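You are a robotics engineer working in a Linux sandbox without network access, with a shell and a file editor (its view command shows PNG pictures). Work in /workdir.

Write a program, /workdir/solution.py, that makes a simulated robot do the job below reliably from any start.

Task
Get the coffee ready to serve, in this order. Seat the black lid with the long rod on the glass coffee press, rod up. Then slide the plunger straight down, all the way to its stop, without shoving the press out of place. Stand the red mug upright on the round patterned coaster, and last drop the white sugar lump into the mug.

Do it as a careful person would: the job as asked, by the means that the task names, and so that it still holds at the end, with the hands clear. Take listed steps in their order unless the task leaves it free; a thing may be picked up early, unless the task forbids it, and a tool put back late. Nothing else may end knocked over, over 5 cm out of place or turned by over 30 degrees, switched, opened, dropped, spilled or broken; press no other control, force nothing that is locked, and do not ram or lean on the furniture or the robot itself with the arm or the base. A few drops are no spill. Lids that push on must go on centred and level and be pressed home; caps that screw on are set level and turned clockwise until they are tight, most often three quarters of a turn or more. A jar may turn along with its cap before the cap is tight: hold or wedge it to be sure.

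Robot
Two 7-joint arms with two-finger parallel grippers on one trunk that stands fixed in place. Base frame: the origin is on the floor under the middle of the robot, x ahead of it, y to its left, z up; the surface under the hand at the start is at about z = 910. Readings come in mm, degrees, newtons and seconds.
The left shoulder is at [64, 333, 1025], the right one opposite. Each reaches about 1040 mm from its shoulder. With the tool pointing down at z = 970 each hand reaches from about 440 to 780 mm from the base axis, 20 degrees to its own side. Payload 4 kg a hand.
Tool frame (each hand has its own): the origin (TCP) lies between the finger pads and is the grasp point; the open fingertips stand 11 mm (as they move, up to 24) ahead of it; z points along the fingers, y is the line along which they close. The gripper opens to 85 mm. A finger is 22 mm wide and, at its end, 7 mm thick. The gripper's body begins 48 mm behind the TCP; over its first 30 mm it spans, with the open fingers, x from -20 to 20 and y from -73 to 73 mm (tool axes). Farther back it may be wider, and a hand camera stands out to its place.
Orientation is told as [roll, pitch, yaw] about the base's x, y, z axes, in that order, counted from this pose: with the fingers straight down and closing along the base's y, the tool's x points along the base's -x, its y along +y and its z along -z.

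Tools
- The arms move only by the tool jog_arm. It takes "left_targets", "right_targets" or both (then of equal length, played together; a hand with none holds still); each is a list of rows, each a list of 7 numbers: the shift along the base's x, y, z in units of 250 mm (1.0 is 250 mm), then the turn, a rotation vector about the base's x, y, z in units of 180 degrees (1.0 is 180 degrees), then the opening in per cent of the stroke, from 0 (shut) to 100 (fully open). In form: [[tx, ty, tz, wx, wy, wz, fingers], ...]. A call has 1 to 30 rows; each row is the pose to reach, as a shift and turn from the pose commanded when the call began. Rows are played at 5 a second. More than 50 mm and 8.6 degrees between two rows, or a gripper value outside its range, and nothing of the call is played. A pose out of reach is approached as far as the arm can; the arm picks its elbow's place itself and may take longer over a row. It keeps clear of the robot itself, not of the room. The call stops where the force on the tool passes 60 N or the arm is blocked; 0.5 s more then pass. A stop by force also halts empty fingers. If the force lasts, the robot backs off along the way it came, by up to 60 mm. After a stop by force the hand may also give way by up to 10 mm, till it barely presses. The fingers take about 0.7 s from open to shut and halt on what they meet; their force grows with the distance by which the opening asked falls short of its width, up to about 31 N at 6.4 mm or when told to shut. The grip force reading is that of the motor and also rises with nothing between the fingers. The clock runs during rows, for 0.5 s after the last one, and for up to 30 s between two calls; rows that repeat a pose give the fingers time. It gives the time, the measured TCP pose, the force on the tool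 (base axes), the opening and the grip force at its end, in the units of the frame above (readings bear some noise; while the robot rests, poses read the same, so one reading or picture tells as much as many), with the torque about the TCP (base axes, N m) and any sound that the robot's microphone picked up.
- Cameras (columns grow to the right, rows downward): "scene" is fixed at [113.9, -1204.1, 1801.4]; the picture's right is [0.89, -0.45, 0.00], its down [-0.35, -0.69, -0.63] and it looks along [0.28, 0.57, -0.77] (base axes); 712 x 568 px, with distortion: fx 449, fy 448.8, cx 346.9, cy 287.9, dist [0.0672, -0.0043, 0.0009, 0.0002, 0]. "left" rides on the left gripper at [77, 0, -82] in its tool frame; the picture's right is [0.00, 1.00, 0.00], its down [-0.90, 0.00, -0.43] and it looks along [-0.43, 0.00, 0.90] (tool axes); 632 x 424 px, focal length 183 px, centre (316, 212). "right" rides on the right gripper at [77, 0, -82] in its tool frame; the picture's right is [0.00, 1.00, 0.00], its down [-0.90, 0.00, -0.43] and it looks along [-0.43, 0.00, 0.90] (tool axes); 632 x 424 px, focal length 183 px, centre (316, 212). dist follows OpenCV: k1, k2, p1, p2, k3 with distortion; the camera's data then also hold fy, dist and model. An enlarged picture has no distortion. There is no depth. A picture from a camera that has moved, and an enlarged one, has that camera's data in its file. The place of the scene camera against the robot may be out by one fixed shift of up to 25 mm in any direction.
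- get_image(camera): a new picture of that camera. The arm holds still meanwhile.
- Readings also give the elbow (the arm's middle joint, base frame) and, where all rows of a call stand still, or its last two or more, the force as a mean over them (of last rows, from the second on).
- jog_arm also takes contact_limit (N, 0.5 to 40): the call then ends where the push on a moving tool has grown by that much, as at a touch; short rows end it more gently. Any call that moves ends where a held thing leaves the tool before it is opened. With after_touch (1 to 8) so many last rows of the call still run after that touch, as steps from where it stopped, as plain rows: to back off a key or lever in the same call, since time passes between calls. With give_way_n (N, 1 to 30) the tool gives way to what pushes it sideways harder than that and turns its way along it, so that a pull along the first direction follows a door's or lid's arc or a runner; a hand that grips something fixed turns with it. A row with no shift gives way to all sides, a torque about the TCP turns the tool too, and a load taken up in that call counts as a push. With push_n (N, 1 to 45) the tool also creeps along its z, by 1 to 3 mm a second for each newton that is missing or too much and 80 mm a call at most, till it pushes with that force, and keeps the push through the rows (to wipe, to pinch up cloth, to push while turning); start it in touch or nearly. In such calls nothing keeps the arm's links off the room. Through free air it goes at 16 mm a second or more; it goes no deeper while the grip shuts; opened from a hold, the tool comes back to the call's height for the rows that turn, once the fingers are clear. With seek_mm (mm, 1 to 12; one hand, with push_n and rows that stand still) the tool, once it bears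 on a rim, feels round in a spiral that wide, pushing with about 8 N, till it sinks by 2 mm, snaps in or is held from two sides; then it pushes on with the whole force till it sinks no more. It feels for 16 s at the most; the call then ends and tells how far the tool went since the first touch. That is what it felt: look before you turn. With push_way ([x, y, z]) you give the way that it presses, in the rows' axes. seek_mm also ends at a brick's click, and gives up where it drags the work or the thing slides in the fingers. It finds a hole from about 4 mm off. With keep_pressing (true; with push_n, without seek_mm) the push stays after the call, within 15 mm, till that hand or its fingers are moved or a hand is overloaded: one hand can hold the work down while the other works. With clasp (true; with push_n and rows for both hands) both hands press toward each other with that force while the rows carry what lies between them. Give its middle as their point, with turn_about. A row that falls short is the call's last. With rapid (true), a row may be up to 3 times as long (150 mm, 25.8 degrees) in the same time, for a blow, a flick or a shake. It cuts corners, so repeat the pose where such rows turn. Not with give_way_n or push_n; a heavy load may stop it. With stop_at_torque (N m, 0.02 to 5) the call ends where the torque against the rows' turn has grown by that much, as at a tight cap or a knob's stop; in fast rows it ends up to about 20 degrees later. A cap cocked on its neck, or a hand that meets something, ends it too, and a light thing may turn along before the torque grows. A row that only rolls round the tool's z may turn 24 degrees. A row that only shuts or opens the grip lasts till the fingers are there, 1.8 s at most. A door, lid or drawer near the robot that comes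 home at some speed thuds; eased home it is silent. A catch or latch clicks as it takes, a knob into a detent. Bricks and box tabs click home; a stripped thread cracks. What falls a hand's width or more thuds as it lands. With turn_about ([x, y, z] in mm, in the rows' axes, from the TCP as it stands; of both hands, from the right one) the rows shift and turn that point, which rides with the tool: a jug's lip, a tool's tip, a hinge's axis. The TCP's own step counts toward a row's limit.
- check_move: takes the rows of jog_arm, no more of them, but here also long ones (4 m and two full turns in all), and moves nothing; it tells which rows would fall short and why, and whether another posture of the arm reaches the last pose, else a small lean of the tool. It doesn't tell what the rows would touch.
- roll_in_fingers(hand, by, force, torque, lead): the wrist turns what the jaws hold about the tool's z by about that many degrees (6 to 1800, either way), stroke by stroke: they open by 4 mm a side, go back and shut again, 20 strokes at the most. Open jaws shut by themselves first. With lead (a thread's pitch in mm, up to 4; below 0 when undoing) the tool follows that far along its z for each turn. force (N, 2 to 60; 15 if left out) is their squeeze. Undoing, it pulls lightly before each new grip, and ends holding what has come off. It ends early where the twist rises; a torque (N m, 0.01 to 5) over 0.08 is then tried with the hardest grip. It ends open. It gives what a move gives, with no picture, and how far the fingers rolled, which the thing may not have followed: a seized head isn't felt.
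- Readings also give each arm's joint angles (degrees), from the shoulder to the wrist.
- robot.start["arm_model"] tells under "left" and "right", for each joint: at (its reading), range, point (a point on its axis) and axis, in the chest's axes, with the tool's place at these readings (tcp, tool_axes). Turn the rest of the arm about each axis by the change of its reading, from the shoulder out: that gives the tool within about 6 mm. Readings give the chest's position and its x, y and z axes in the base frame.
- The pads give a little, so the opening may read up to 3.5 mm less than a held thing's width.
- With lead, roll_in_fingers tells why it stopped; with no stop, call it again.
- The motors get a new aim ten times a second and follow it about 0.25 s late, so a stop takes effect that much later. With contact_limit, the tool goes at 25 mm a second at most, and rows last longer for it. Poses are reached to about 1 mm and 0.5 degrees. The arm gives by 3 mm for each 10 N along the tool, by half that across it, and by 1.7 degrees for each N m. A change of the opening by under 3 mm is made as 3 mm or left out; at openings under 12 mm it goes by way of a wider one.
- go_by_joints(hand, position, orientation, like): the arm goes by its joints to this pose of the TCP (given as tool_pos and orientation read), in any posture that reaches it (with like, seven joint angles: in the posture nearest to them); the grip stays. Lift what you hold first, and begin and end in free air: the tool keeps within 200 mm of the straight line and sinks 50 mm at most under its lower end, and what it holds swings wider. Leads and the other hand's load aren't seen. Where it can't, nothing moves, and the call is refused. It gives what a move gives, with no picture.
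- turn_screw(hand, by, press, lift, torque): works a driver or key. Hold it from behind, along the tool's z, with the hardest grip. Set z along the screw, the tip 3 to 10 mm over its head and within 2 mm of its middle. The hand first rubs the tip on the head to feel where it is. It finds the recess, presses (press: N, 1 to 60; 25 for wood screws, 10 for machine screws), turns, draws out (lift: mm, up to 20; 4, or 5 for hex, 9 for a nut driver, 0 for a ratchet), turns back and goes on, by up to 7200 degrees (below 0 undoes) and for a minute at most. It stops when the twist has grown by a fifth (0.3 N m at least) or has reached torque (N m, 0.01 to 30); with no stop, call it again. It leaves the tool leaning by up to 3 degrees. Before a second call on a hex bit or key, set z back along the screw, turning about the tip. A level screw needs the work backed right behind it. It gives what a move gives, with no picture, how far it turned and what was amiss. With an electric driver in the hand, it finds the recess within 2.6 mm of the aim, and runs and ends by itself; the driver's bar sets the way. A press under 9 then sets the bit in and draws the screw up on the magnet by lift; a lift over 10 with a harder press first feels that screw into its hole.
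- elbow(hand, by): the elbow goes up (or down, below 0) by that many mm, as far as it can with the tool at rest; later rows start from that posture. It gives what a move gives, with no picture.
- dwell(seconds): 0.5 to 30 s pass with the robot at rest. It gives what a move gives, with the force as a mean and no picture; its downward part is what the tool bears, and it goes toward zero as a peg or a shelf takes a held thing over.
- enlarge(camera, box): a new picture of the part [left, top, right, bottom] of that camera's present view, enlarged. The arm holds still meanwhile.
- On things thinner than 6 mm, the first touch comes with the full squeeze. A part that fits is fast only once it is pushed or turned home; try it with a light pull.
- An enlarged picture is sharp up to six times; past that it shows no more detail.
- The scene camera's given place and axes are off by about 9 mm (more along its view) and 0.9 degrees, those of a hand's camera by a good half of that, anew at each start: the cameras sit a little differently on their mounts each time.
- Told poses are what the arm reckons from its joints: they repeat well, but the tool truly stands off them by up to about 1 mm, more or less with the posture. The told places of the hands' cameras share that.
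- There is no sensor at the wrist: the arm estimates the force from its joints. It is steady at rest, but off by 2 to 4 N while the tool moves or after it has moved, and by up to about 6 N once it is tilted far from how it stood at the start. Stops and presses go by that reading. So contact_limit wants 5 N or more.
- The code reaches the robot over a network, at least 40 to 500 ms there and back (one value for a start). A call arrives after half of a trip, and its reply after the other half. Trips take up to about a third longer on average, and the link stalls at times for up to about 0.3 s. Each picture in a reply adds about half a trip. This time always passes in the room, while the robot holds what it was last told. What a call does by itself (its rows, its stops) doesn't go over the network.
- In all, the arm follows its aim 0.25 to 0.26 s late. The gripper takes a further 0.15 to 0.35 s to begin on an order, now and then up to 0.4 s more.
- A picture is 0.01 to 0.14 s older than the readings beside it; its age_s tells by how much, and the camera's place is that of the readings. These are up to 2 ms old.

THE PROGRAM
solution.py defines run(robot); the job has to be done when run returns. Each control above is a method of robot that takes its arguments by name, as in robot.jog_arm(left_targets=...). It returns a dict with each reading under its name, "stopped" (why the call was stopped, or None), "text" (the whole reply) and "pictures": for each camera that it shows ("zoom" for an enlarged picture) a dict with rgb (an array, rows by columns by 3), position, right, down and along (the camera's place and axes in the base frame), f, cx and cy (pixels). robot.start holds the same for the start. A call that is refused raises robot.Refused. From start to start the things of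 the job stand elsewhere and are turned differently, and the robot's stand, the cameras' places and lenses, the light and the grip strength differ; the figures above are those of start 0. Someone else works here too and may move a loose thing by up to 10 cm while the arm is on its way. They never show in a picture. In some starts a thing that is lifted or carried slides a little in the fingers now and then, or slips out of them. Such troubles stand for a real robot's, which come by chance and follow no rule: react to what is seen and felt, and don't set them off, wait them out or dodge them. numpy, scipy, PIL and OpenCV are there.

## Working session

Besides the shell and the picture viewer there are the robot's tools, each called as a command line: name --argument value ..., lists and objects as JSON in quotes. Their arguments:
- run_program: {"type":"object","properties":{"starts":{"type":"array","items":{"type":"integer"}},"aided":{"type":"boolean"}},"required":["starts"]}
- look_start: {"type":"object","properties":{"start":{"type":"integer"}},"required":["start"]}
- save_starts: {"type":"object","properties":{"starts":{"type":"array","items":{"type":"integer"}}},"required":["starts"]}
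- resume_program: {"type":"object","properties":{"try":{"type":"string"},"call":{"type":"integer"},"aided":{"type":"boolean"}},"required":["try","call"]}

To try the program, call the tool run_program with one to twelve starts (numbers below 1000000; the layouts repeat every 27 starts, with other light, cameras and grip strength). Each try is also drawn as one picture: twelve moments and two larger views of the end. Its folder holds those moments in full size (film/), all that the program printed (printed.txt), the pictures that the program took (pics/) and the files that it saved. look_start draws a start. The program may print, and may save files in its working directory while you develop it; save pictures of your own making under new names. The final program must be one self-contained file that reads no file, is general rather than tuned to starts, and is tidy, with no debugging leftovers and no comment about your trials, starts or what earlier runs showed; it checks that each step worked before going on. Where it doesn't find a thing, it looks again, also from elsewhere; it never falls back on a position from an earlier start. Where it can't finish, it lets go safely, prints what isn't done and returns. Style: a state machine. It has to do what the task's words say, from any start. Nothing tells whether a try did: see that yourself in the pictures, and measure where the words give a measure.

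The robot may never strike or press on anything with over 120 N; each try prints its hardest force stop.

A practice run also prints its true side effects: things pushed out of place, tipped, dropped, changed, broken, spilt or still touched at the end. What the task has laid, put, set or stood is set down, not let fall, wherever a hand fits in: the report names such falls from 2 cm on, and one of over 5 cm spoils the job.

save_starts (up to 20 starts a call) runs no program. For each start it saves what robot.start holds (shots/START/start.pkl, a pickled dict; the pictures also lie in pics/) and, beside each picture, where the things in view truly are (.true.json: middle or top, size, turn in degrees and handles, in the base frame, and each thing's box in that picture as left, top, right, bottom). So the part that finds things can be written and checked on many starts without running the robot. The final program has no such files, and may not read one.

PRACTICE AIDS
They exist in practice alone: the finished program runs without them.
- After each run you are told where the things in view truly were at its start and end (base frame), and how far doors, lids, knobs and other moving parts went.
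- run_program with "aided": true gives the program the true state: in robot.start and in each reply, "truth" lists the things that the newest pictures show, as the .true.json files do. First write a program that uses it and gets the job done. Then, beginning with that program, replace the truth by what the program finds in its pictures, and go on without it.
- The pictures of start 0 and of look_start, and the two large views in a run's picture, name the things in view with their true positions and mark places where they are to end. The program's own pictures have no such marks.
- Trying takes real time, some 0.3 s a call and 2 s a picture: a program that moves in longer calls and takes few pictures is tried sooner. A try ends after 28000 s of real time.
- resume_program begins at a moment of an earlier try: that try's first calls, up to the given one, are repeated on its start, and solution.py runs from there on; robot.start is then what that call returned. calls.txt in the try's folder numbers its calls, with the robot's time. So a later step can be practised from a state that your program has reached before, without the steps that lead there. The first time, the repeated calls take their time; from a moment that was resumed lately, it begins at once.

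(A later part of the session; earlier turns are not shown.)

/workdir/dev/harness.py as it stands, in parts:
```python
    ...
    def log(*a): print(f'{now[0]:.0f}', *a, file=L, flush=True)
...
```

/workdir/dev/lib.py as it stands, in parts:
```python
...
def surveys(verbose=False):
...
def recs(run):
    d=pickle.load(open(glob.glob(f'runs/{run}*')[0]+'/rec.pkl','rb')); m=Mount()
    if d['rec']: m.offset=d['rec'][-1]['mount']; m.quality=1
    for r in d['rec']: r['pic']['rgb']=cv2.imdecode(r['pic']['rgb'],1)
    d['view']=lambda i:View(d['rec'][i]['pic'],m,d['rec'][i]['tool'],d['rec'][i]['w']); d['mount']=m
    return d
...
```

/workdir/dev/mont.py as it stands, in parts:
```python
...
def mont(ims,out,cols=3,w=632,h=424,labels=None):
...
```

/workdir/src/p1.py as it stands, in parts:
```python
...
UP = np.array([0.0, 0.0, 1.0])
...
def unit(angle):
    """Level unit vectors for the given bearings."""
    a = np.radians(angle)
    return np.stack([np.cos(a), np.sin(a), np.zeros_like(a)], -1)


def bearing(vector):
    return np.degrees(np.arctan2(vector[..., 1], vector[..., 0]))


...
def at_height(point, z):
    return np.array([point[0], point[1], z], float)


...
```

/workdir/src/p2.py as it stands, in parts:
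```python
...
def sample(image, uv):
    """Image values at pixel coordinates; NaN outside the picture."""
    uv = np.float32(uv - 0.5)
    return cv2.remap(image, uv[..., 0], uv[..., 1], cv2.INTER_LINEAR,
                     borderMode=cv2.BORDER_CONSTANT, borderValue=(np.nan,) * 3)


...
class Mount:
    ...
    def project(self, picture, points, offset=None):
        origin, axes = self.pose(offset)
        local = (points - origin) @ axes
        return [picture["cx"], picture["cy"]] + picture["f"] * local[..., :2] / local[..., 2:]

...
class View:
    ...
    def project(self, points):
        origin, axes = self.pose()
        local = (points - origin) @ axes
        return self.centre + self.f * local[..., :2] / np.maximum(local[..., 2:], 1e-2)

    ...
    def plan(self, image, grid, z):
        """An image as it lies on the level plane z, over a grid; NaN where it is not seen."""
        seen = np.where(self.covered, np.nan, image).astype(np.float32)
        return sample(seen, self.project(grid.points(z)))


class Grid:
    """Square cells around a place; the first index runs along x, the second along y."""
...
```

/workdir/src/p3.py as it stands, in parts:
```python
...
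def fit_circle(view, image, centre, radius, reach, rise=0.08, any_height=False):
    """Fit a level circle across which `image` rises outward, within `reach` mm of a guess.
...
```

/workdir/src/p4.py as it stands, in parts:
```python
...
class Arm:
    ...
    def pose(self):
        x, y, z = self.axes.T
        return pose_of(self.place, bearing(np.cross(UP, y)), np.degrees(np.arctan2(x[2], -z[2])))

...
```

```bash
cd /workdir && grep -v -E "jog|go_" runs/008_start0/log.txt | cut -c1-220; ls runs/008_start0 runs/008_start0/film; cat dev/mont.py; cat dev/tab.py; python3 dev/tab.py
```

```text
0 == get_ready
0 pic 0 [ 264.2 -376.3 1252.8  180.     0. ] f183 q0.97
18 pic 1 [ 252.7 -685.7 1224.9  -62.    25.1] f183 q0.94
20 pic 2 [ 252.5 -685.1 1225.4  -61.5   44.8] f183 q0.98
20 route [ 252.5 -685.1 1225.4  -61.5   44.8] [ 406.1 -774.3 1203.6  -52.2   25. ]
27 pic 3 [ 406.2 -774.2 1204.2  -51.9   25.3] f183 q0.98
27 route [ 406.2 -774.2 1204.2  -51.9   25.3] [ 403.9 -553.1 1203.6  -32.9   25. ]
34 pic 4 [ 404.6 -553.  1203.5  -32.9   25. ] f183 q0.99
34 route [ 404.6 -553.  1203.5  -32.9   25. ] [ 393.1 -341.2 1199.1   -1.5   35. ]
43 pic 5 [ 393.2 -340.8 1198.9   -1.4   35.1] f183 q1.00
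43 leads {'lid': [([362.0, -643.0], 2), ([510.0, -296.0], 378)], 'press': [([514.0, -294.0], 2), ([771.0, -567.0], 376)], 'mug': [([456.0, -889.0], 2)], 'coaster': [([325.0, -996.0], 1)], 'sugar': [([306.0, -745.0], 1), 
43 == pick_lid
43 route [ 393.2 -340.8 1198.9   -1.4   35.1] [ 325.2 -604.1 1121.3  -46.1   15. ]
54 pic 6 [ 325.  -604.9 1121.3  -45.7   15. ] f183 q1.00
54 measure lid True [ 360.3 -643.7  910. ] err [ 0.3 -0.7]
54 route [ 325.  -604.9 1121.3  -45.7   15. ] [ 398.2 -303.9 1149.1    5.    35. ]
64 pic 7 [ 397.7 -303.5 1149.5    4.8   35. ] f183 q1.00
64 pic 8 [ 397.7 -303.5 1149.5    4.8   35. ] f534 q1.00
64 measure press True [ 517.2 -291.3  910. ] err [2.4 0.9]
64 route [ 397.7 -303.5 1149.5    4.8   35. ] [ 482.  -294.6 1153.6    5.2   25. ]
71 pic 9 [ 481.8 -294.6 1153.7    4.8   25. ] f183 q1.00
71 measure press False [ 517.2 -291.3  910. ] err None
71 route [ 481.8 -294.6 1153.7    4.8   25. ] [ 493.6 -446.1 1199.1  -14.8   35. ]
77 pic 10 [ 493.5 -446.  1199.1  -15.1   35. ] f183 q1.00
77 route [ 493.5 -446.  1199.1  -15.1   35. ] [ 477.8 -658.4 1203.6  -38.2   25. ]
85 pic 11 [ 477.4 -658.4 1203.6  -38.3   25.2] f183 q1.00
85 route [ 477.4 -658.4 1203.6  -38.3   25.2] [ 491.9 -897.2 1199.1  -52.8   35. ]
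92 pic 12 [ 491.9 -897.  1199.1  -52.9   34.9] f183 q1.00
92 leads {'lid': [([361.0, -643.0], 1)], 'press': [([342.0, -640.0], 389)], 'mug': [([456.0, -889.0], 2)], 'coaster': [([325.0, -994.0], 1), ([269.0, -565.0], 434)], 'sugar': [([610.0, -564.0], 353), ([683.0, -589.0], 40
92 route [ 491.9 -897.  1199.1  -52.9   34.9] [ 325.8 -806.7 1203.6  -61.1   25. ]
98 pic 13 [ 325.6 -806.3 1203.3  -61.2   24.6] f183 q1.00
98 route [ 325.6 -806.3 1203.3  -61.2   24.6] [ 324.3 -739.3 1203.6  -56.1   24.7] [ 321.4 -583.  1203.6  -44.2   25. ] [ 321.4 -583.  1203.6  -44.2   25. ]
104 pic 14 [ 321.3 -582.3 1203.7  -43.9   25. ] f183 q1.00
104 route [ 321.3 -582.3 1203.7  -43.9   25. ] [ 297.9 -369.4 1211.3   -8.9   15. ]
113 pic 15 [ 298.1 -369.9 1211.3   -8.6   15.1] f183 q1.00
113 leads {'lid': [([360.0, -643.0], 0), ([511.0, -299.0], 376), ([753.0, -585.0], 397)], 'press': [([512.0, -295.0], 4), ([770.0, -569.0], 377), ([557.0, -244.0], 64)], 'mug': [([456.0, -888.0], 2)], 'coaster': [([326.0
113 route [ 298.1 -369.9 1211.3   -8.6   15.1] [ 476.9 -298.2 1153.6    4.8   25. ]
120 pic 16 [ 477.  -298.4 1154.     5.1   25. ] f183 q1.00
120 measure press False None err None
120 route [ 477.  -298.4 1154.     5.1   25. ] [ 438.6 -438.9 1154.     9.    25. ] [ 510.4 -537.7 1154.    11.5   25. ] [ 637.6 -596.1 1153.6   11.5   25. ]
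133 pic 17 [ 637.5 -596.7 1153.9   11.8   25.2] f183 q1.00
133 pic 18 [ 637.5 -596.7 1153.9   11.8   25.2] f538 q1.00
133 measure press True [ 772.8 -572.   910. ] err [ 258.  -279.8]
133 route [ 637.5 -596.7 1153.9   11.8   25.2] [ 637.5 -596.7 1153.9   11.8   25.2] [ 700.4 -585.8 1153.9   11.5   32.1] [ 727.4 -581.1 1149.1   11.4   35. ]
140 pic 19 [ 726.9 -581.  1149.2   11.1   35. ] f183 q1.00
140 measure press False [ 772.8 -572.   910. ] err None
140 route [ 726.9 -581.  1149.2   11.1   35. ] [ 595.8 -531.9 1203.6   11.1   35. ] [ 354.2 -390.6 1203.6    1.5   28. ] [ 390.6 -348.  1203.6   -2.6   25. ]
153 pic 20 [ 390.  -347.7 1203.6   -2.8   25.1] f183 q1.00
153 SETBACK there is no safe pose to look from
153 == recover
156 == pick_lid
156 SETBACK there is no safe pose to look from
156 == recover
158 == pick_lid
158 SETBACK there is no safe pose to look from
158 == recover
160 == pick_lid
160 SETBACK there is no safe pose to look from
160 == recover
162 cpu 23.604978194
runs/008_start0:
calls.txt
film
film.png
log.txt
pics
printed.txt
rec.pkl
solution.py

runs/008_start0/film:
00_0s.png
01_16s.png
02_30s.png
03_48s.png
04_59s.png
05_70s.png
06_83s.png
07_96s.png
08_109s.png
09_132s.png
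10_148s.png
11_162s.png
import sys,cv2,numpy as np,glob
def mont(ims,out,cols=3,w=632,h=424,labels=None):
    o=[]
    for k,im in enumerate(ims):
        s=min(w/im.shape[1],h/im.shape[0]); im=cv2.resize(im,None,fx=s,fy=s,interpolation=cv2.INTER_AREA)
        c=np.zeros((h,w,3),np.uint8); c[:im.shape[0],:im.shape[1]]=im[:h,:w]
        if labels: cv2.putText(c,labels[k],(4,16),0,.55,(0,255,0),2)
        o.append(c)
    while len(o)%cols: o.append(np.zeros((h,w,3),np.uint8))
    cv2.imwrite(out,np.vstack([np.hstack(o[i:i+cols]) for i in range(0,len(o),cols)]))
if __name__=='__main__':
    run=glob.glob(f'/workdir/runs/{sys.argv[1]}*')[0]
    fs=[]
    for a in sys.argv[2:]:
        fs+=sorted(glob.glob(f'{run}/pics/{a}*.png'))
    mont([cv2.imread(f) for f in fs],'/workdir/view/a.png',cols=3 if len(fs)>4 else min(2,len(fs)),labels=[f.split('/')[-1][:-4] for f in fs])
import json,pickle,glob,numpy as np
for s in range(40):
    d=pickle.load(open(f'shots/{s}/start.pkl','rb'))
    P=d['pictures']
    th={}
    for c in ['left','right','scene']:
        for t in json.load(open(f'shots/{s}/pics/000_{c}.true.json'))['things']: th[t['name']]=t
    I=lambda v:[int(round(x)) for x in v]
    print(s,'cam',I(P['scene']['position']),round(P['scene']['f']),P['scene']['rgb'].shape[:2],'L',I(d['left_tool_pos']),I(d['left_orientation']),'R',I(d['right_tool_pos']),I(d['right_orientation']),I(d['chest position']), P['right']['f'],P['right']['rgb'].shape[:2], 'roomyaw',th.get('vinegar bottle',th.get('oil bottle',{})).get('yaw'))
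    o='    '
    for n in ['cafetiere','cafetiere lid','mug','coaster','sugar lump']:
        t=th.get(n)
        if t: o+=f"{n[-6:]} {I(t['centre'])} {I(t['size'])} {int(t['yaw'])}; "
        else: o+=n+' NONE; '
    print(o)
0 cam [114, -1204, 1801] 449 (568, 712) L [375, -30, 1205] [0, 0, 0] R [264, -376, 1253] [0, 0, 0] [0, 0, 1025] 182.6 (424, 632) roomyaw -90.0
    etiere [527, -271, 992] [143, 94, 165] 60; re lid [360, -643, 930] [100, 100, 40] -15; mug [466, -874, 955] [119, 80, 90] 55; oaster [325, -995, 913] [92, 92, 6] -62; r lump [306, -744, 916] [16, 16, 12] 172; 
1 cam [1063, 73, 1763] 501 (568, 712) L [294, 457, 1205] [0, 0, 0] R [370, 70, 1205] [0, 0, 0] [0, 0, 1025] 182.6 (424, 632) roomyaw 0.0
    etiere [321, 527, 992] [143, 94, 165] 150; re lid [457, 365, 930] [100, 100, 40] 50; mug [888, 451, 955] [119, 80, 90] 146; oaster [873, 319, 913] [92, 92, 6] 91; r lump [669, 424, 916] [16, 16, 12] 114; 
2 cam [575, -1167, 1765] 458 (568, 712) L [459, -5, 1205] [0, 0, 0] R [310, -446, 1205] [0, 0, 0] [0, 0, 1025] 182.6 (424, 632) roomyaw -90.0
    etiere [527, -271, 992] [143, 94, 165] 60; re lid [373, -305, 930] [100, 100, 40] 170; mug [558, -694, 955] [119, 80, 90] 168; oaster [519, -911, 913] [92, 92, 6] 59; r lump [404, -719, 916] [16, 16, 12] 62; 
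3 cam [1225, 293, 1757] 458 (568, 712) L [361, 407, 1205] [0, 0, 0] R [374, 44, 1205] [0, 0, 0] [0, 0, 1025] 182.6 (424, 632) roomyaw 0.0
    etiere [371, 477, 992] [143, 94, 165] 150; re lid [617, 368, 930] [100, 100, 40] 168; mug [763, 273, 955] [119, 80, 90] -94; oaster [957, 343, 913] [92, 92, 6] 130; r lump [685, 451, 916] [16, 16, 12] 179; 
4 cam [1218, -170, 1675] 608 (568, 712) L [320, 439, 1205] [0, 0, 0] R [460, 10, 1204] [0, 0, 0] [0, 0, 1025] 182.6 (424, 632) roomyaw 0.0
    etiere [321, 477, 992] [143, 94, 165] 150; re lid [478, 376, 930] [100, 100, 40] 90; mug [730, 408, 955] [119, 80, 90] 65; oaster [1014, 434, 913] [92, 92, 6] 60; r lump [554, 484, 916] [16, 16, 12] 147; 
5 cam [-214, -1007, 1585] 609 (568, 712) L [376, -12, 1206] [0, 0, 0] R [320, -331, 1205] [0, 0, 0] [0, 0, 1025] 182.6 (424, 632) roomyaw -90.0
    etiere [527, -271, 992] [143, 94, 165] 60; re lid [486, -498, 930] [100, 100, 40] 13; mug [469, -793, 955] [119, 80, 90] -20; oaster [494, -950, 913] [92, 92, 6] 96; r lump [314, -706, 916] [16, 16, 12] -61; 
6 cam [952, -165, 1734] 634 (568, 712) L [358, 409, 1205] [0, 0, 0] R [375, 25, 1205] [0, 0, 0] [0, 0, 1025] 182.6 (424, 632) roomyaw 0.0
    etiere [321, 527, 992] [143, 94, 165] 150; re lid [471, 367, 930] [100, 100, 40] 57; mug [689, 383, 955] [119, 80, 90] 145; oaster [885, 464, 913] [92, 92, 6] 101; r lump [651, 526, 916] [16, 16, 12] -132; 
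7 cam [1056, 31, 1854] 510 (568, 712) L [349, 417, 1205] [0, 0, 0] R [375, 33, 1205] [0, 0, 0] [0, 0, 1025] 182.6 (424, 632) roomyaw 0.0
    etiere [321, 477, 992] [143, 94, 165] 150; re lid [571, 371, 930] [100, 100, 40] -73; mug [748, 484, 955] [119, 80, 90] -91; oaster [960, 401, 913] [92, 92, 6] -26; r lump [838, 267, 916] [16, 16, 12] -97; 
8 cam [84, -1176, 1670] 499 (568, 712) L [370, -67, 1205] [0, 0, 0] R [296, -456, 1205] [0, 0, 0] [0, 0, 1025] 182.6 (424, 632) roomyaw -90.0
    etiere [527, -271, 992] [143, 94, 165] 60; re lid [417, -527, 930] [100, 100, 40] 127; mug [552, -853, 955] [119, 80, 90] -57; oaster [399, -906, 913] [92, 92, 6] 59; r lump [405, -645, 916] [16, 16, 12] 120; 
9 cam [1176, 426, 1794] 498 (568, 712) L [311, 338, 1225] [0, 0, 0] R [376, 17, 1204] [0, 0, 0] [0, 0, 1025] 182.6 (424, 632) roomyaw 0.0
    etiere [321, 477, 992] [143, 94, 165] 150; re lid [550, 378, 930] [100, 100, 40] -28; mug [811, 365, 955] [119, 80, 90] 134; oaster [960, 328, 913] [92, 92, 6] -27; r lump [500, 475, 916] [16, 16, 12] 81; 
10 cam [349, -1332, 1599] 494 (568, 712) L [372, -58, 1205] [0, 0, 0] R [305, -450, 1205] [0, 0, 0] [0, 0, 1025] 182.6 (424, 632) roomyaw -90.0
    etiere [527, -271, 992] [143, 94, 165] 60; re lid [332, -368, 930] [100, 100, 40] 100; mug [347, -562, 955] [119, 80, 90] -3; oaster [523, -932, 913] [92, 92, 6] 44; r lump [357, -711, 916] [16, 16, 12] -82; 
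11 cam [-26, -1320, 1938] 763 (568, 712) L [376, -24, 1205] [0, 0, 0] R [362, -406, 1205] [0, 0, 0] [0, 0, 1025] 182.6 (424, 632) roomyaw -90.0
    etiere [527, -271, 992] [143, 94, 165] 60; re lid [403, -629, 930] [100, 100, 40] -139; mug [557, -681, 955] [119, 80, 90] 170; oaster [528, -866, 913] [92, 92, 6] -170; r lump [584, -573, 916] [16, 16, 12] 141; 
12 cam [-120, -1084, 1706] 541 (568, 712) L [375, -34, 1206] [0, 0, 0] R [314, -444, 1205] [0, 0, 0] [0, 0, 1025] 182.6 (424, 632) roomyaw -90.0
    etiere [527, -271, 992] [143, 94, 165] 60; re lid [360, -265, 930] [100, 100, 40] -119; mug [501, -671, 955] [119, 80, 90] 160; oaster [616, -977, 913] [92, 92, 6] 108; r lump [301, -550, 916] [16, 16, 12] -26; 
13 cam [-33, -1106, 1680] 569 (568, 712) L [371, -62, 1205] [0, 0, 0] R [318, -332, 1205] [0, 0, 0] [0, 0, 1025] 182.6 (424, 632) roomyaw -90.0
    etiere [527, -271, 992] [143, 94, 165] 60; re lid [331, -710, 930] [100, 100, 40] 89; mug [314, -857, 955] [119, 80, 90] 82; oaster [542, -901, 913] [92, 92, 6] 161; r lump [361, -500, 916] [16, 16, 12] 76; 
14 cam [953, -427, 1985] 763 (568, 712) L [324, 436, 1205] [0, 0, 0] R [376, 4, 1231] [0, 0, 0] [0, 0, 1025] 182.6 (424, 632) roomyaw 0.0
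    etiere [321, 477, 992] [143, 94, 165] 150; re lid [574, 419, 930] [100, 100, 40] 2; mug [784, 512, 955] [119, 80, 90] -91; oaster [842, 279, 913] [92, 92, 6] 2; r lump [704, 471, 916] [16, 16, 12] -96; 
15 cam [707, -194, 1767] 702 (568, 712) L [299, 349, 1232] [0, 0, 0] R [372, 58, 1206] [0, 0, 0] [0, 0, 1025] 182.6 (424, 632) roomyaw 0.0
    etiere [321, 477, 992] [143, 94, 165] 150; re lid [444, 313, 930] [100, 100, 40] -46; mug [741, 461, 955] [119, 80, 90] -82; oaster [814, 298, 913] [92, 92, 6] 3; r lump [516, 464, 916] [16, 16, 12] 30; 
16 cam [-151, -989, 1601] 588 (568, 712) L [376, -10, 1205] [0, 0, 0] R [312, -337, 1205] [0, 0, 0] [0, 0, 1025] 182.6 (424, 632) roomyaw -90.0
    etiere [527, -271, 992] [143, 94, 165] 60; re lid [470, -518, 930] [100, 100, 40] -134; mug [501, -828, 955] [119, 80, 90] -25; oaster [344, -823, 913] [92, 92, 6] -168; r lump [436, -635, 916] [16, 16, 12] -94; 
17 cam [1234, 652, 1565] 592 (568, 712) L [310, 340, 1205] [0, 0, 0] R [375, 26, 1205] [0, 0, 0] [0, 0, 1025] 182.6 (424, 632) roomyaw 0.0
    etiere [321, 477, 992] [143, 94, 165] 150; re lid [498, 290, 930] [100, 100, 40] -123; mug [820, 495, 955] [119, 80, 90] 136; oaster [910, 276, 913] [92, 92, 6] -103; r lump [667, 353, 916] [16, 16, 12] -19; 
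18 cam [1210, 488, 1814] 439 (568, 712) L [320, 440, 1205] [0, 0, 0] R [375, 28, 1232] [0, 0, 0] [0, 0, 1025] 182.6 (424, 632) roomyaw 0.0
    etiere [321, 477, 992] [143, 94, 165] 150; re lid [587, 288, 930] [100, 100, 40] -12; mug [768, 378, 955] [119, 80, 90] 82; oaster [1011, 453, 913] [92, 92, 6] 74; r lump [869, 447, 916] [16, 16, 12] -111; 
19 cam [1586, 231, 1706] 763 (568, 712) L [354, 413, 1205] [0, 0, 0] R [460, 2, 1205] [0, 0, 0] [0, 0, 1025] 182.6 (424, 632) roomyaw 0.0
    etiere [371, 477, 992] [143, 94, 165] 150; re lid [536, 270, 930] [100, 100, 40] -177; mug [781, 345, 955] [119, 80, 90] 177; oaster [754, 505, 913] [92, 92, 6] -24; r lump [911, 282, 916] [16, 16, 12] -81; 
20 cam [1200, 499, 1714] 470 (568, 712) L [335, 428, 1205] [0, 0, 0] R [369, 73, 1206] [0, 0, 0] [0, 0, 1025] 182.6 (424, 632) roomyaw 0.0
    etiere [321, 527, 992] [143, 94, 165] 150; re lid [337, 331, 930] [100, 100, 40] -170; mug [721, 383, 955] [119, 80, 90] -173; oaster [897, 520, 913] [92, 92, 6] -31; r lump [551, 500, 916] [16, 16, 12] -134; 
21 cam [634, -1441, 2049] 649 (568, 712) L [373, -50, 1205] [0, 0, 0] R [275, -369, 1244] [0, 0, 0] [0, 0, 1025] 182.6 (424, 632) roomyaw -90.0
    etiere [527, -271, 992] [143, 94, 165] 60; re lid [490, -487, 930] [100, 100, 40] -96; mug [533, -651, 955] [119, 80, 90] -146; oaster [410, -966, 913] [92, 92, 6] 38; r lump [306, -754, 916] [16, 16, 12] -139; 
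22 cam [300, -1305, 1702] 456 (568, 712) L [373, -50, 1205] [0, 0, 0] R [313, -444, 1205] [0, 0, 0] [0, 0, 1025] 182.6 (424, 632) roomyaw -90.0
    etiere [527, -271, 992] [143, 94, 165] 60; re lid [418, -583, 930] [100, 100, 40] 167; mug [458, -725, 955] [119, 80, 90] -157; oaster [362, -973, 913] [92, 92, 6] 63; r lump [299, -487, 916] [16, 16, 12] -138; 
23 cam [1155, 258, 1655] 499 (568, 712) L [354, 412, 1205] [0, 0, 0] R [376, 10, 1205] [0, 0, 0] [0, 0, 1025] 182.6 (424, 632) roomyaw 0.0
    etiere [321, 477, 992] [143, 94, 165] 150; re lid [496, 351, 930] [100, 100, 40] -163; mug [652, 333, 955] [119, 80, 90] -43; oaster [804, 304, 913] [92, 92, 6] 49; r lump [670, 489, 916] [16, 16, 12] -84; 
24 cam [1353, -124, 2093] 656 (568, 712) L [320, 330, 1257] [0, 0, 0] R [372, 55, 1206] [0, 0, 0] [0, 0, 1025] 182.6 (424, 632) roomyaw 0.0
    etiere [321, 477, 992] [143, 94, 165] 150; re lid [758, 283, 930] [100, 100, 40] 163; mug [522, 350, 955] [119, 80, 90] -126; oaster [1027, 357, 913] [92, 92, 6] 129; r lump [830, 422, 916] [16, 16, 12] 66; 
25 cam [660, -1055, 1857] 475 (568, 712) L [374, -33, 1205] [0, 0, 0] R [358, -409, 1205] [0, 0, 0] [0, 0, 1025] 182.6 (424, 632) roomyaw -90.0
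    etiere [527, -271, 992] [143, 94, 165] 60; re lid [335, -264, 930] [100, 100, 40] 72; mug [559, -681, 955] [119, 80, 90] 98; oaster [437, -945, 913] [92, 92, 6] -19; r lump [301, -837, 916] [16, 16, 12] 96; 
26 cam [803, -246, 1767] 656 (568, 712) L [264, 377, 1244] [0, 0, 0] R [375, 32, 1205] [0, 0, 0] [0, 0, 1025] 182.6 (424, 632) roomyaw 0.0
    etiere [371, 477, 992] [143, 94, 165] 150; re lid [570, 433, 930] [100, 100, 40] -1; mug [738, 502, 955] [119, 80, 90] -67; oaster [930, 399, 913] [92, 92, 6] 107; r lump [718, 293, 916] [16, 16, 12] 176; 
27 cam [506, -1402, 2143] 620 (568, 712) L [372, -54, 1205] [0, 0, 0] R [348, -418, 1205] [0, 0, 0] [0, 0, 1025] 182.6 (424, 632) roomyaw -90.0
    etiere [527, -271, 992] [143, 94, 165] 60; re lid [360, -643, 930] [100, 100, 40] -15; mug [466, -874, 955] [119, 80, 90] 55; oaster [325, -995, 913] [92, 92, 6] -62; r lump [306, -744, 916] [16, 16, 12] 172; 
28 cam [1242, 436, 1623] 508 (568, 712) L [316, 333, 1205] [0, 0, 0] R [374, 32, 1232] [0, 0, 0] [0, 0, 1025] 182.6 (424, 632) roomyaw 0.0
    etiere [321, 527, 992] [143, 94, 165] 150; re lid [457, 365, 930] [100, 100, 40] 50; mug [888, 451, 955] [119, 80, 90] 146; oaster [873, 319, 913] [92, 92, 6] 91; r lump [669, 424, 916] [16, 16, 12] 114; 
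29 cam [91, -1220, 1629] 539 (568, 712) L [460, -2, 1205] [0, 0, 0] R [296, -456, 1205] [0, 0, 0] [0, 0, 1025] 182.6 (424, 632) roomyaw -90.0
    etiere [527, -271, 992] [143, 94, 165] 60; re lid [373, -305, 930] [100, 100, 40] 170; mug [558, -694, 955] [119, 80, 90] 168; oaster [519, -911, 913] [92, 92, 6] 59; r lump [404, -719, 916] [16, 16, 12] 62; 
30 cam [606, -234, 1841] 602 (568, 712) L [328, 433, 1205] [0, 0, 0] R [374, 36, 1205] [0, 0, 0] [0, 0, 1025] 182.6 (424, 632) roomyaw 0.0
    etiere [371, 477, 992] [143, 94, 165] 150; re lid [617, 368, 930] [100, 100, 40] 168; mug [763, 273, 955] [119, 80, 90] -94; oaster [957, 343, 913] [92, 92, 6] 130; r lump [685, 451, 916] [16, 16, 12] 179; 
31 cam [1002, -92, 1879] 624 (568, 712) L [258, 380, 1248] [0, 0, 0] R [374, 41, 1205] [0, 0, 0] [0, 0, 1025] 182.6 (424, 632) roomyaw 0.0
    etiere [321, 477, 992] [143, 94, 165] 150; re lid [478, 376, 930] [100, 100, 40] 90; mug [730, 408, 955] [119, 80, 90] 65; oaster [1014, 434, 913] [92, 92, 6] 60; r lump [554, 484, 916] [16, 16, 12] 147; 
32 cam [363, -1124, 1841] 471 (568, 712) L [374, -40, 1205] [0, 0, 0] R [354, -412, 1205] [0, 0, 0] [0, 0, 1025] 182.6 (424, 632) roomyaw -90.0
    etiere [527, -271, 992] [143, 94, 165] 60; re lid [486, -498, 930] [100, 100, 40] 13; mug [469, -793, 955] [119, 80, 90] -20; oaster [494, -950, 913] [92, 92, 6] 96; r lump [314, -706, 916] [16, 16, 12] -61; 
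33 cam [821, 730, 1842] 567 (568, 712) L [274, 370, 1230] [0, 0, 0] R [460, 1, 1205] [0, 0, 0] [0, 0, 1025] 182.6 (424, 632) roomyaw 0.0
    etiere [321, 527, 992] [143, 94, 165] 150; re lid [471, 367, 930] [100, 100, 40] 57; mug [689, 383, 955] [119, 80, 90] 145; oaster [885, 464, 913] [92, 92, 6] 101; r lump [651, 526, 916] [16, 16, 12] -132; 
34 cam [1093, -313, 1572] 639 (568, 712) L [356, 410, 1205] [0, 0, 0] R [375, 26, 1205] [0, 0, 0] [0, 0, 1025] 182.6 (424, 632) roomyaw 0.0
    etiere [321, 477, 992] [143, 94, 165] 150; re lid [571, 371, 930] [100, 100, 40] -73; mug [748, 484, 955] [119, 80, 90] -91; oaster [960, 401, 913] [92, 92, 6] -26; r lump [838, 267, 916] [16, 16, 12] -97; 
35 cam [694, -1228, 1661] 542 (568, 712) L [376, -16, 1205] [0, 0, 0] R [306, -343, 1244] [0, 0, 0] [0, 0, 1025] 182.6 (424, 632) roomyaw -90.0
    etiere [527, -271, 992] [143, 94, 165] 60; re lid [417, -527, 930] [100, 100, 40] 127; mug [552, -853, 955] [119, 80, 90] -57; oaster [399, -906, 913] [92, 92, 6] 59; r lump [405, -645, 916] [16, 16, 12] 120; 
36 cam [1351, 196, 1591] 490 (568, 712) L [311, 339, 1233] [0, 0, 0] R [374, 45, 1205] [0, 0, 0] [0, 0, 1025] 182.6 (424, 632) roomyaw 0.0
    etiere [321, 477, 992] [143, 94, 165] 150; re lid [550, 378, 930] [100, 100, 40] -28; mug [811, 365, 955] [119, 80, 90] 134; oaster [960, 328, 913] [92, 92, 6] -27; r lump [500, 475, 916] [16, 16, 12] 81; 
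37 cam [93, -1249, 1642] 538 (568, 712) L [375, -25, 1205] [0, 0, 0] R [333, -429, 1205] [0, 0, 0] [0, 0, 1025] 182.6 (424, 632) roomyaw -90.0
    etiere [527, -271, 992] [143, 94, 165] 60; re lid [332, -368, 930] [100, 100, 40] 100; mug [347, -562, 955] [119, 80, 90] -3; oaster [523, -932, 913] [92, 92, 6] 44; r lump [357, -711, 916] [16, 16, 12] -82; 
38 cam [-21, -1070, 2128] 763 (568, 712) L [370, -70, 1206] [0, 0, 0] R [306, -449, 1205] [0, 0, 0] [0, 0, 1025] 182.6 (424, 632) roomyaw -90.0
    etiere [527, -271, 992] [143, 94, 165] 60; re lid [403, -629, 930] [100, 100, 40] -139; mug [557, -681, 955] [119, 80, 90] 170; oaster [528, -866, 913] [92, 92, 6] -170; r lump [584, -573, 916] [16, 16, 12] 141; 
39 cam [375, -1154, 1873] 487 (568, 712) L [375, -34, 1205] [0, 0, 0] R [320, -439, 1205] [0, 0, 0] [0, 0, 1025] 182.6 (424, 632) roomyaw -90.0
    etiere [527, -271, 992] [143, 94, 165] 60; re lid [360, -265, 930] [100, 100, 40] -119; mug [501, -671, 955] [119, 80, 90] 160; oaster [616, -977, 913] [92, 92, 6] 108; r lump [301, -550, 916] [16, 16, 12] -26; 
```

View /workdir/start0/pics/000_scene.png

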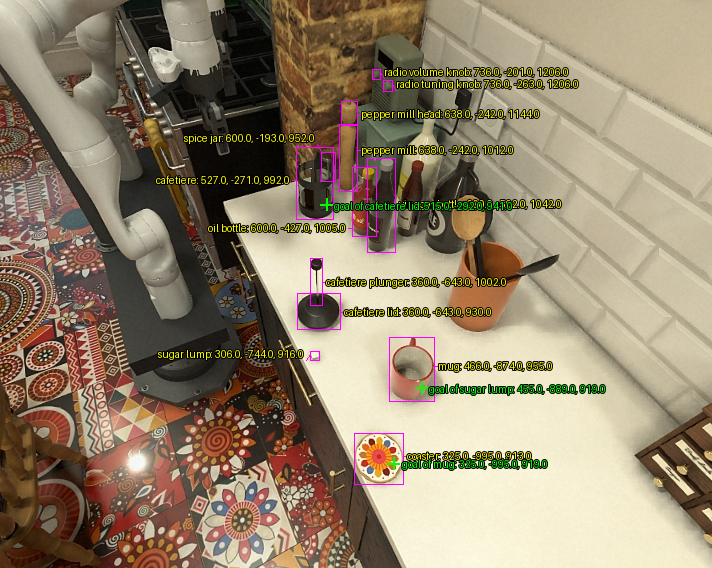

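```bash
cd /workdir && cat > dev/t1.py <<'E'
exec(open('dev/lib.py').read())
d=recs('008')
ims=[d['rec'][i]['pic']['rgb'][...,::-1] for i in (5,7,8,9,17,18)]
mont(ims,'view/a.png',3,labels=['5','7','8','9','17','18'])
E
python3 dev/t1.py
```

```text
(no output)
```

View /workdir/view/a.png

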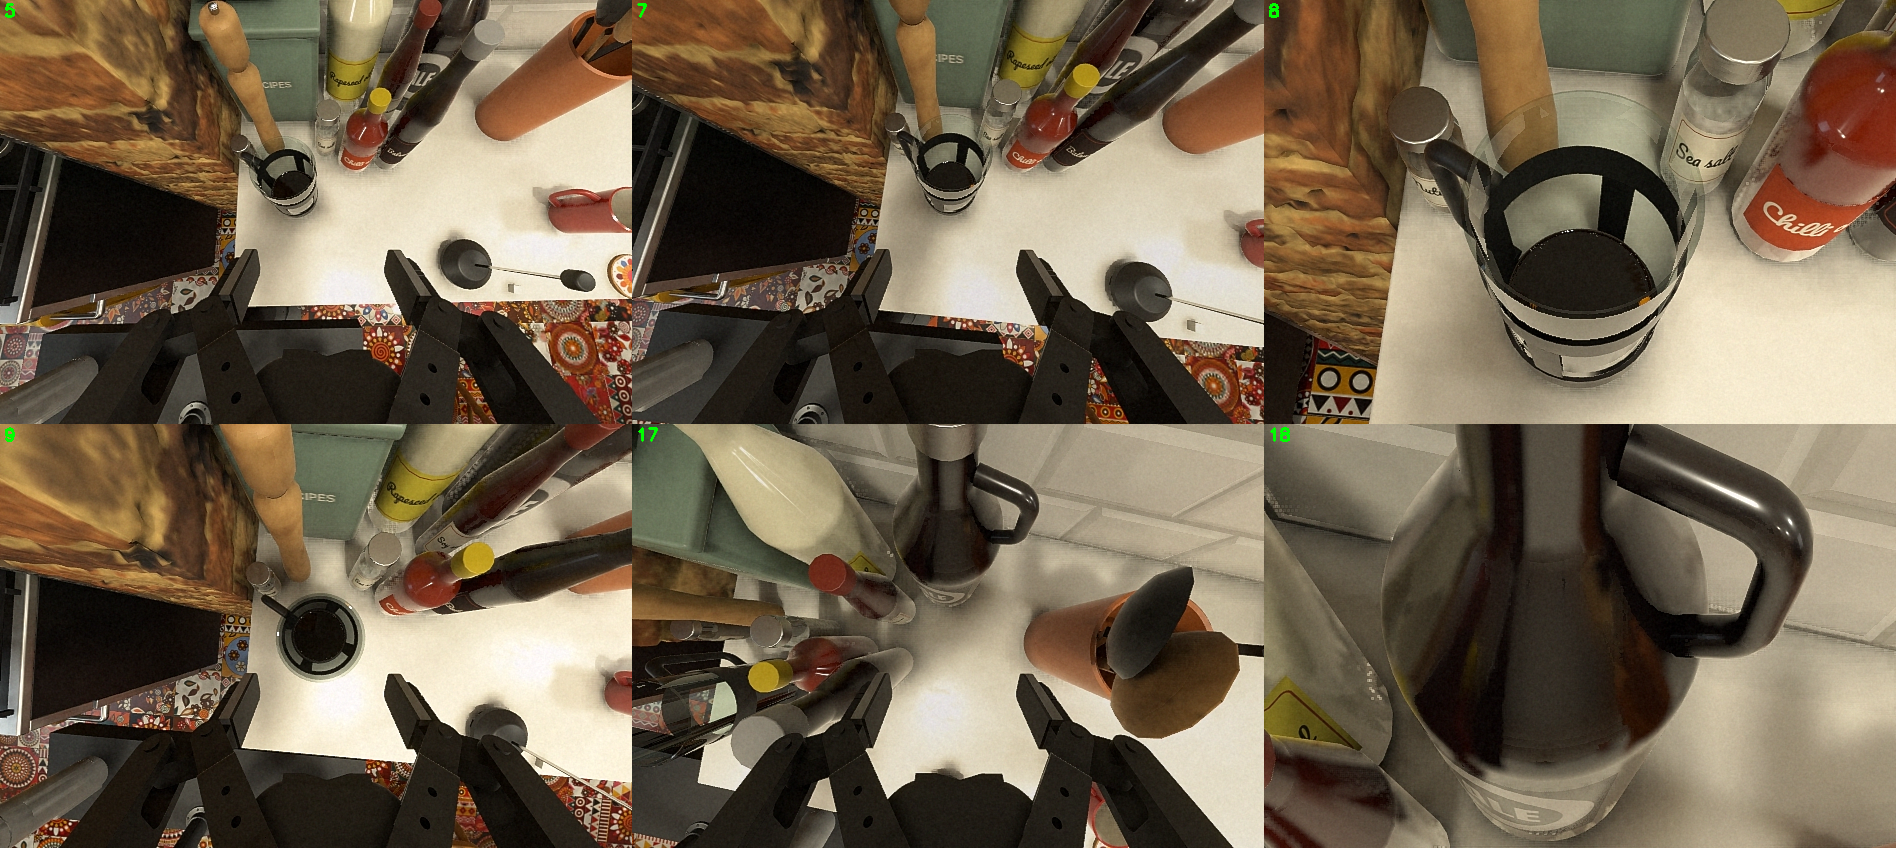

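```bash
cd /workdir && cat > dev/t1.py <<'E'
exec(open('dev/lib.py').read())
ims=[];lab=[]
for n,V,T in surveys():
    if not ims: print(list(V))
    ks=[k for k in V if k.startswith('press')]
    v=V[ks[-1]]
    g=Grid(T['press'],75,.5)
    rgb=np.dstack([v.plan(np.float32(v.picture['rgb'][...,c]),g,1045) for c in (2,1,0)])
    ims.append(np.uint8(np.nan_to_num(rgb))); lab.append(n+' '+str((v.pose()[0]-at_height(T['press'],0)).round()))
mont(ims,'view/a.png',4,360,360,labels=lab)
d=recs('008')
for i in (8,9):
    v=d['view'](i); T=d['rec'][i]['T']; cam=v.pose()[0]
    b=bearing(T['press']-cam) if i==8 else -90
    zs=np.arange(1080,920,-2.)
    for db in (-25,):
        pts=at_height(T['press'],0)+45.3*unit(float(b+db))+zs[:,None]*UP
        print(i,[(int(z),int(100*x)) for z,x in zip(zs,sample(v.light,v.project(pts)[None])[0])][:50])
E
python3 dev/t1.py
```

```text
['hub', 'press', 'press_zoom', 'lid', 'mug', 'sugar', 'sugar_zoom', 'coaster', 'fl', 'fr', 'shut']
8 [(1080, 73), (1078, 59), (1076, 74), (1074, 74), (1072, 76), (1070, 80), (1068, 79), (1066, 81), (1064, 77), (1062, 80), (1060, 82), (1058, 79), (1056, 79), (1054, 79), (1052, 81), (1050, 78), (1048, 81), (1046, 81), (1044, 81), (1042, 91), (1040, 4), (1038, 10), (1036, 8), (1034, 9), (1032, 9), (1030, 6), (1028, 7), (1026, 9), (1024, 9), (1022, 8), (1020, 8), (1018, 10), (1016, 7), (1014, 8), (1012, 5), (1010, 5), (1008, 6), (1006, 4), (1004, 5), (1002, 6), (1000, 4), (998, 5), (996, 5), (994, 3), (992, 4), (990, 4), (988, 3), (986, 5), (984, 5), (982, 6)]
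9 [(1080, 100), (1078, 90), (1076, 79), (1074, 83), (1072, 86), (1070, 82), (1068, 74), (1066, 64), (1064, 60), (1062, 59), (1060, 58), (1058, 58), (1056, 58), (1054, 58), (1052, 59), (1050, 60), (1048, 53), (1046, 42), (1044, 26), (1042, 15), (1040, 7), (1038, 3), (1036, 4), (1034, 5), (1032, 6), (1030, 6), (1028, 6), (1026, 6), (1024, 6), (1022, 6), (1020, 6), (1018, 6), (1016, 5), (1014, 5), (1012, 6), (1010, 6), (1008, 6), (1006, 6), (1004, 6), (1002, 5), (1000, 5), (998, 5), (996, 5), (994, 5), (992, 5), (990, 5), (988, 5), (986, 5), (984, 5), (982, 6)]
```

View /workdir/view/a.png

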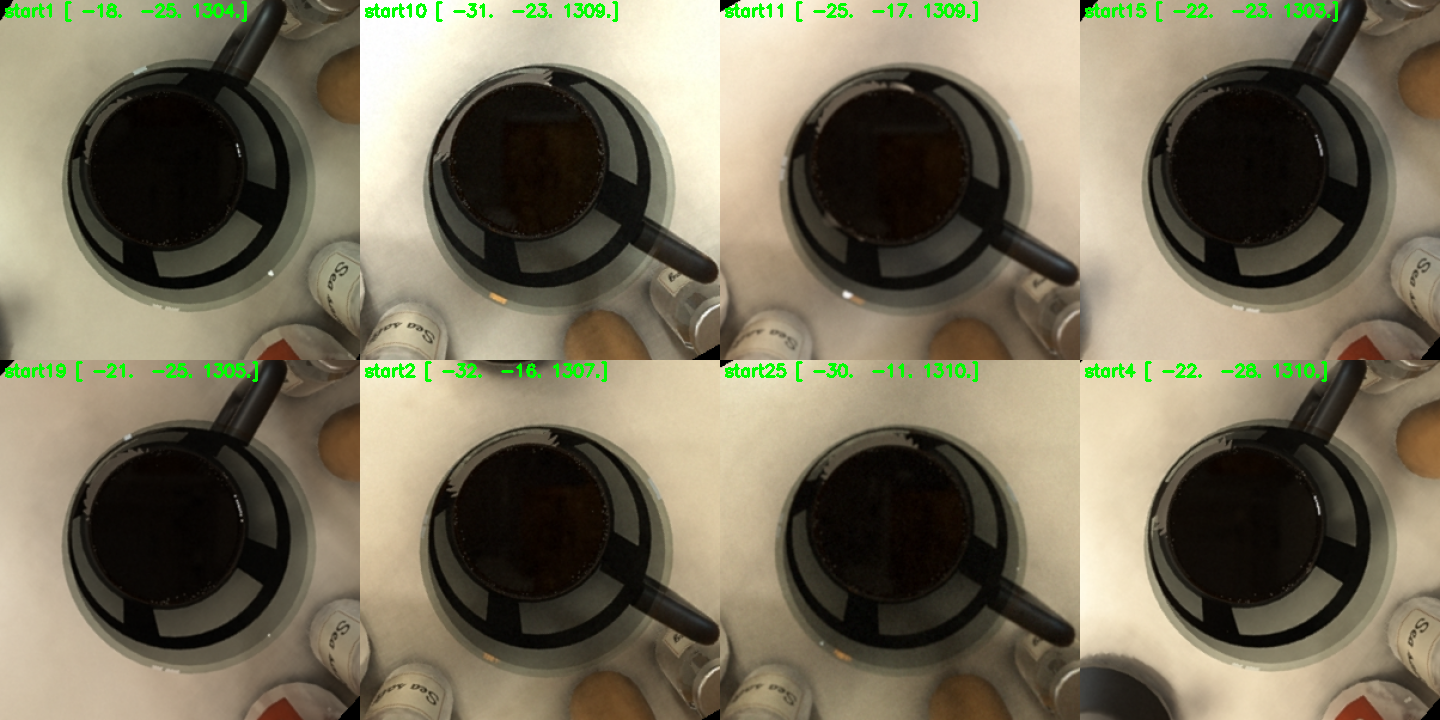

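```bash
cd /workdir && cat > dev/t1.py <<'E'
exec(open('dev/lib.py').read())
S=[]
for n,V,T in surveys():
    for k in ('hub','press','press_zoom'): S.append((n+k,V[k],T))
d=recs('008')
for i in (5,7,8,9,16): S.append((f'8_{i}',d['view'](i),d['rec'][i]['T']))
pickle.dump(S,open('/tmp/S.pkl','wb'))
for z,r in ((1041,46.5),(1042,46.5),(1042,46),(1043,46)):
    print(z,r)
    for n,v,T in S:
        if 'zoom' in n or n[0]=='8':
            f=fit_circle(v,np.log(v.light+.15),at_height(T['press'],z)+[2,1,0],r,5,0.25,True)
            g=fit_circle(v,np.log(v.light+.15),at_height(T['press'],z)+[2,1,0],r,5,0.25)
            print('  ',n,f.centre-at_height(T['press'],z),round(f.support,2),(g.centre-T['press'])[:2],round(g.support,2))
E
python3 dev/t1.py | head -60
```

```text
1041 46.5
   start1press_zoom [-0.71 -0.45  3.33] 0.95 [-0.01 -0.5 ] 0.75
   start10press_zoom [-1.27 -0.08  3.18] 0.95 [-0.38  0.05] 0.76
   start11press_zoom [-0.29 -0.35  3.24] 0.97 [-0.47 -0.46] 0.78
   start15press_zoom [-1.2  -0.2   3.95] 0.96 [-0.22 -0.19] 0.62
   start19press_zoom [-0.77 -0.34  4.  ] 0.96 [0.27 0.24] 0.69
   start2press_zoom [-0.91 -0.09  4.15] 0.95 [-1.17 -0.26] 0.59
   start25press_zoom [-0.51 -1.3   2.8 ] 0.95 [ 0.17 -1.38] 0.9
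   start4press_zoom [-1.52 -0.33  3.88] 0.97 [-0.54 -0.09] 0.62
   8_5 [-3.7  -1.16  5.15] 0.84 [-1.92 -1.38] 0.52
   8_7 [-3.25  0.08  2.65] 0.85 [-2.42 -0.38] 0.71
   8_8 [-3.17  0.06  3.01] 0.9 [-1.71 -0.59] 0.76
   8_9 [0.9  0.58 2.11] 0.96 [0.5  0.38] 0.92
   8_16 [0.69 0.58 2.25] 0.96 [0.26 0.41] 0.88
1042 46.5
   start1press_zoom [-0.71 -0.45  2.33] 0.95 [-0.28 -0.45] 0.95
   start10press_zoom [-1.27 -0.07  2.18] 0.95 [-1.29 -0.04] 0.96
   start11press_zoom [-0.29 -0.35  2.25] 0.97 [ 0.12 -0.35] 0.97
   start15press_zoom [-1.2  -0.2   2.95] 0.96 [-0.49 -0.15] 0.89
   start19press_zoom [-0.77 -0.34  3.01] 0.96 [-0.03 -0.1 ] 0.85
   start2press_zoom [-0.91 -0.09  3.15] 0.95 [-1.07 -0.18] 0.75
   start25press_zoom [-0.51 -1.3   1.79] 0.95 [-0.21 -1.3 ] 0.95
   start4press_zoom [-1.52 -0.33  2.89] 0.97 [-0.83 -0.08] 0.94
   8_5 [-3.7  -1.16  4.15] 0.84 [-2.35 -1.27] 0.61
   8_7 [-3.25  0.08  1.65] 0.85 [-2.62 -0.14] 0.86
   8_8 [-3.17  0.06  2.01] 0.9 [-2.19 -0.32] 0.86
   8_9 [0.9  0.58 1.11] 0.96 [0.85 0.54] 0.97
   8_16 [0.69 0.58 1.25] 0.96 [0.64 0.52] 0.97
1042 46
   start1press_zoom [-0.89 -0.72  5.13] 0.95 [ 0.07 -1.05] 0.52
   start10press_zoom [-1.59 -0.32  5.03] 0.95 [-0.08 -0.21] 0.69
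   start11press_zoom [-0.56 -0.53  5.1 ] 0.97 [ 0.89 -0.58] 0.61
   start15press_zoom [-1.43 -0.44  5.72] 0.96 [0.09 0.63] 0.63
   start19press_zoom [-0.99 -0.6   5.8 ] 0.96 [0.52 0.5 ] 0.63
   start2press_zoom [-1.24 -0.25  5.97] 0.95 [ 0.54 -0.54] 0.59
   start25press_zoom [-0.83 -1.41  4.66] 0.95 [ 0.57 -1.37] 0.7
   start4press_zoom [-1.74 -0.62  5.73] 0.97 [-0.12  0.35] 0.63
   8_5 [-4.77 -1.63  7.05] 0.84 [-0.94 -0.16] 0.42
   8_7 [-4.27  0.01  4.05] 0.85 [-3.31 -0.33] 0.51
   8_8 [-4.19 -0.    4.41] 0.9 [-2.1  -0.94] 0.69
   8_9 [0.95 0.62 3.51] 0.96 [0.24 0.13] 0.62
   8_16 [0.69 0.59 3.64] 0.96 [0.01 0.15] 0.61
1043 46
   start1press_zoom [-0.89 -0.72  4.13] 0.95 [ 0.01 -0.78] 0.61
   start10press_zoom [-1.59 -0.32  4.03] 0.95 [-0.33  0.06] 0.73
   start11press_zoom [-0.56 -0.53  4.1 ] 0.97 [ 0.36 -0.76] 0.55
   start15press_zoom [-1.43 -0.44  4.72] 0.96 [-0.18 -0.41] 0.57
   start19press_zoom [-0.99 -0.6   4.8 ] 0.96 [0.35 0.  ] 0.63
   start2press_zoom [-1.24 -0.25  4.97] 0.95 [-1.61 -0.41] 0.53
   start25press_zoom [-0.83 -1.4   3.65] 0.95 [ 0.1  -1.64] 0.68
   start4press_zoom [-1.74 -0.62  4.73] 0.97 [-0.49  0.15] 0.67
   8_5 [ 10.07   4.64 -20.8 ] 0.44 [-1.53 -0.48] 0.43
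   8_7 [-4.28  0.01  3.05] 0.85 [-3.36 -0.5 ] 0.66
   8_8 [-4.19 -0.    3.41] 0.9 [-2.6  -0.74] 0.72
   8_9 [0.95 0.62 2.51] 0.96 [0.43 0.35] 0.82
   8_16 [0.69 0.57 2.6 ] 0.96 [0.2  0.33] 0.8
```

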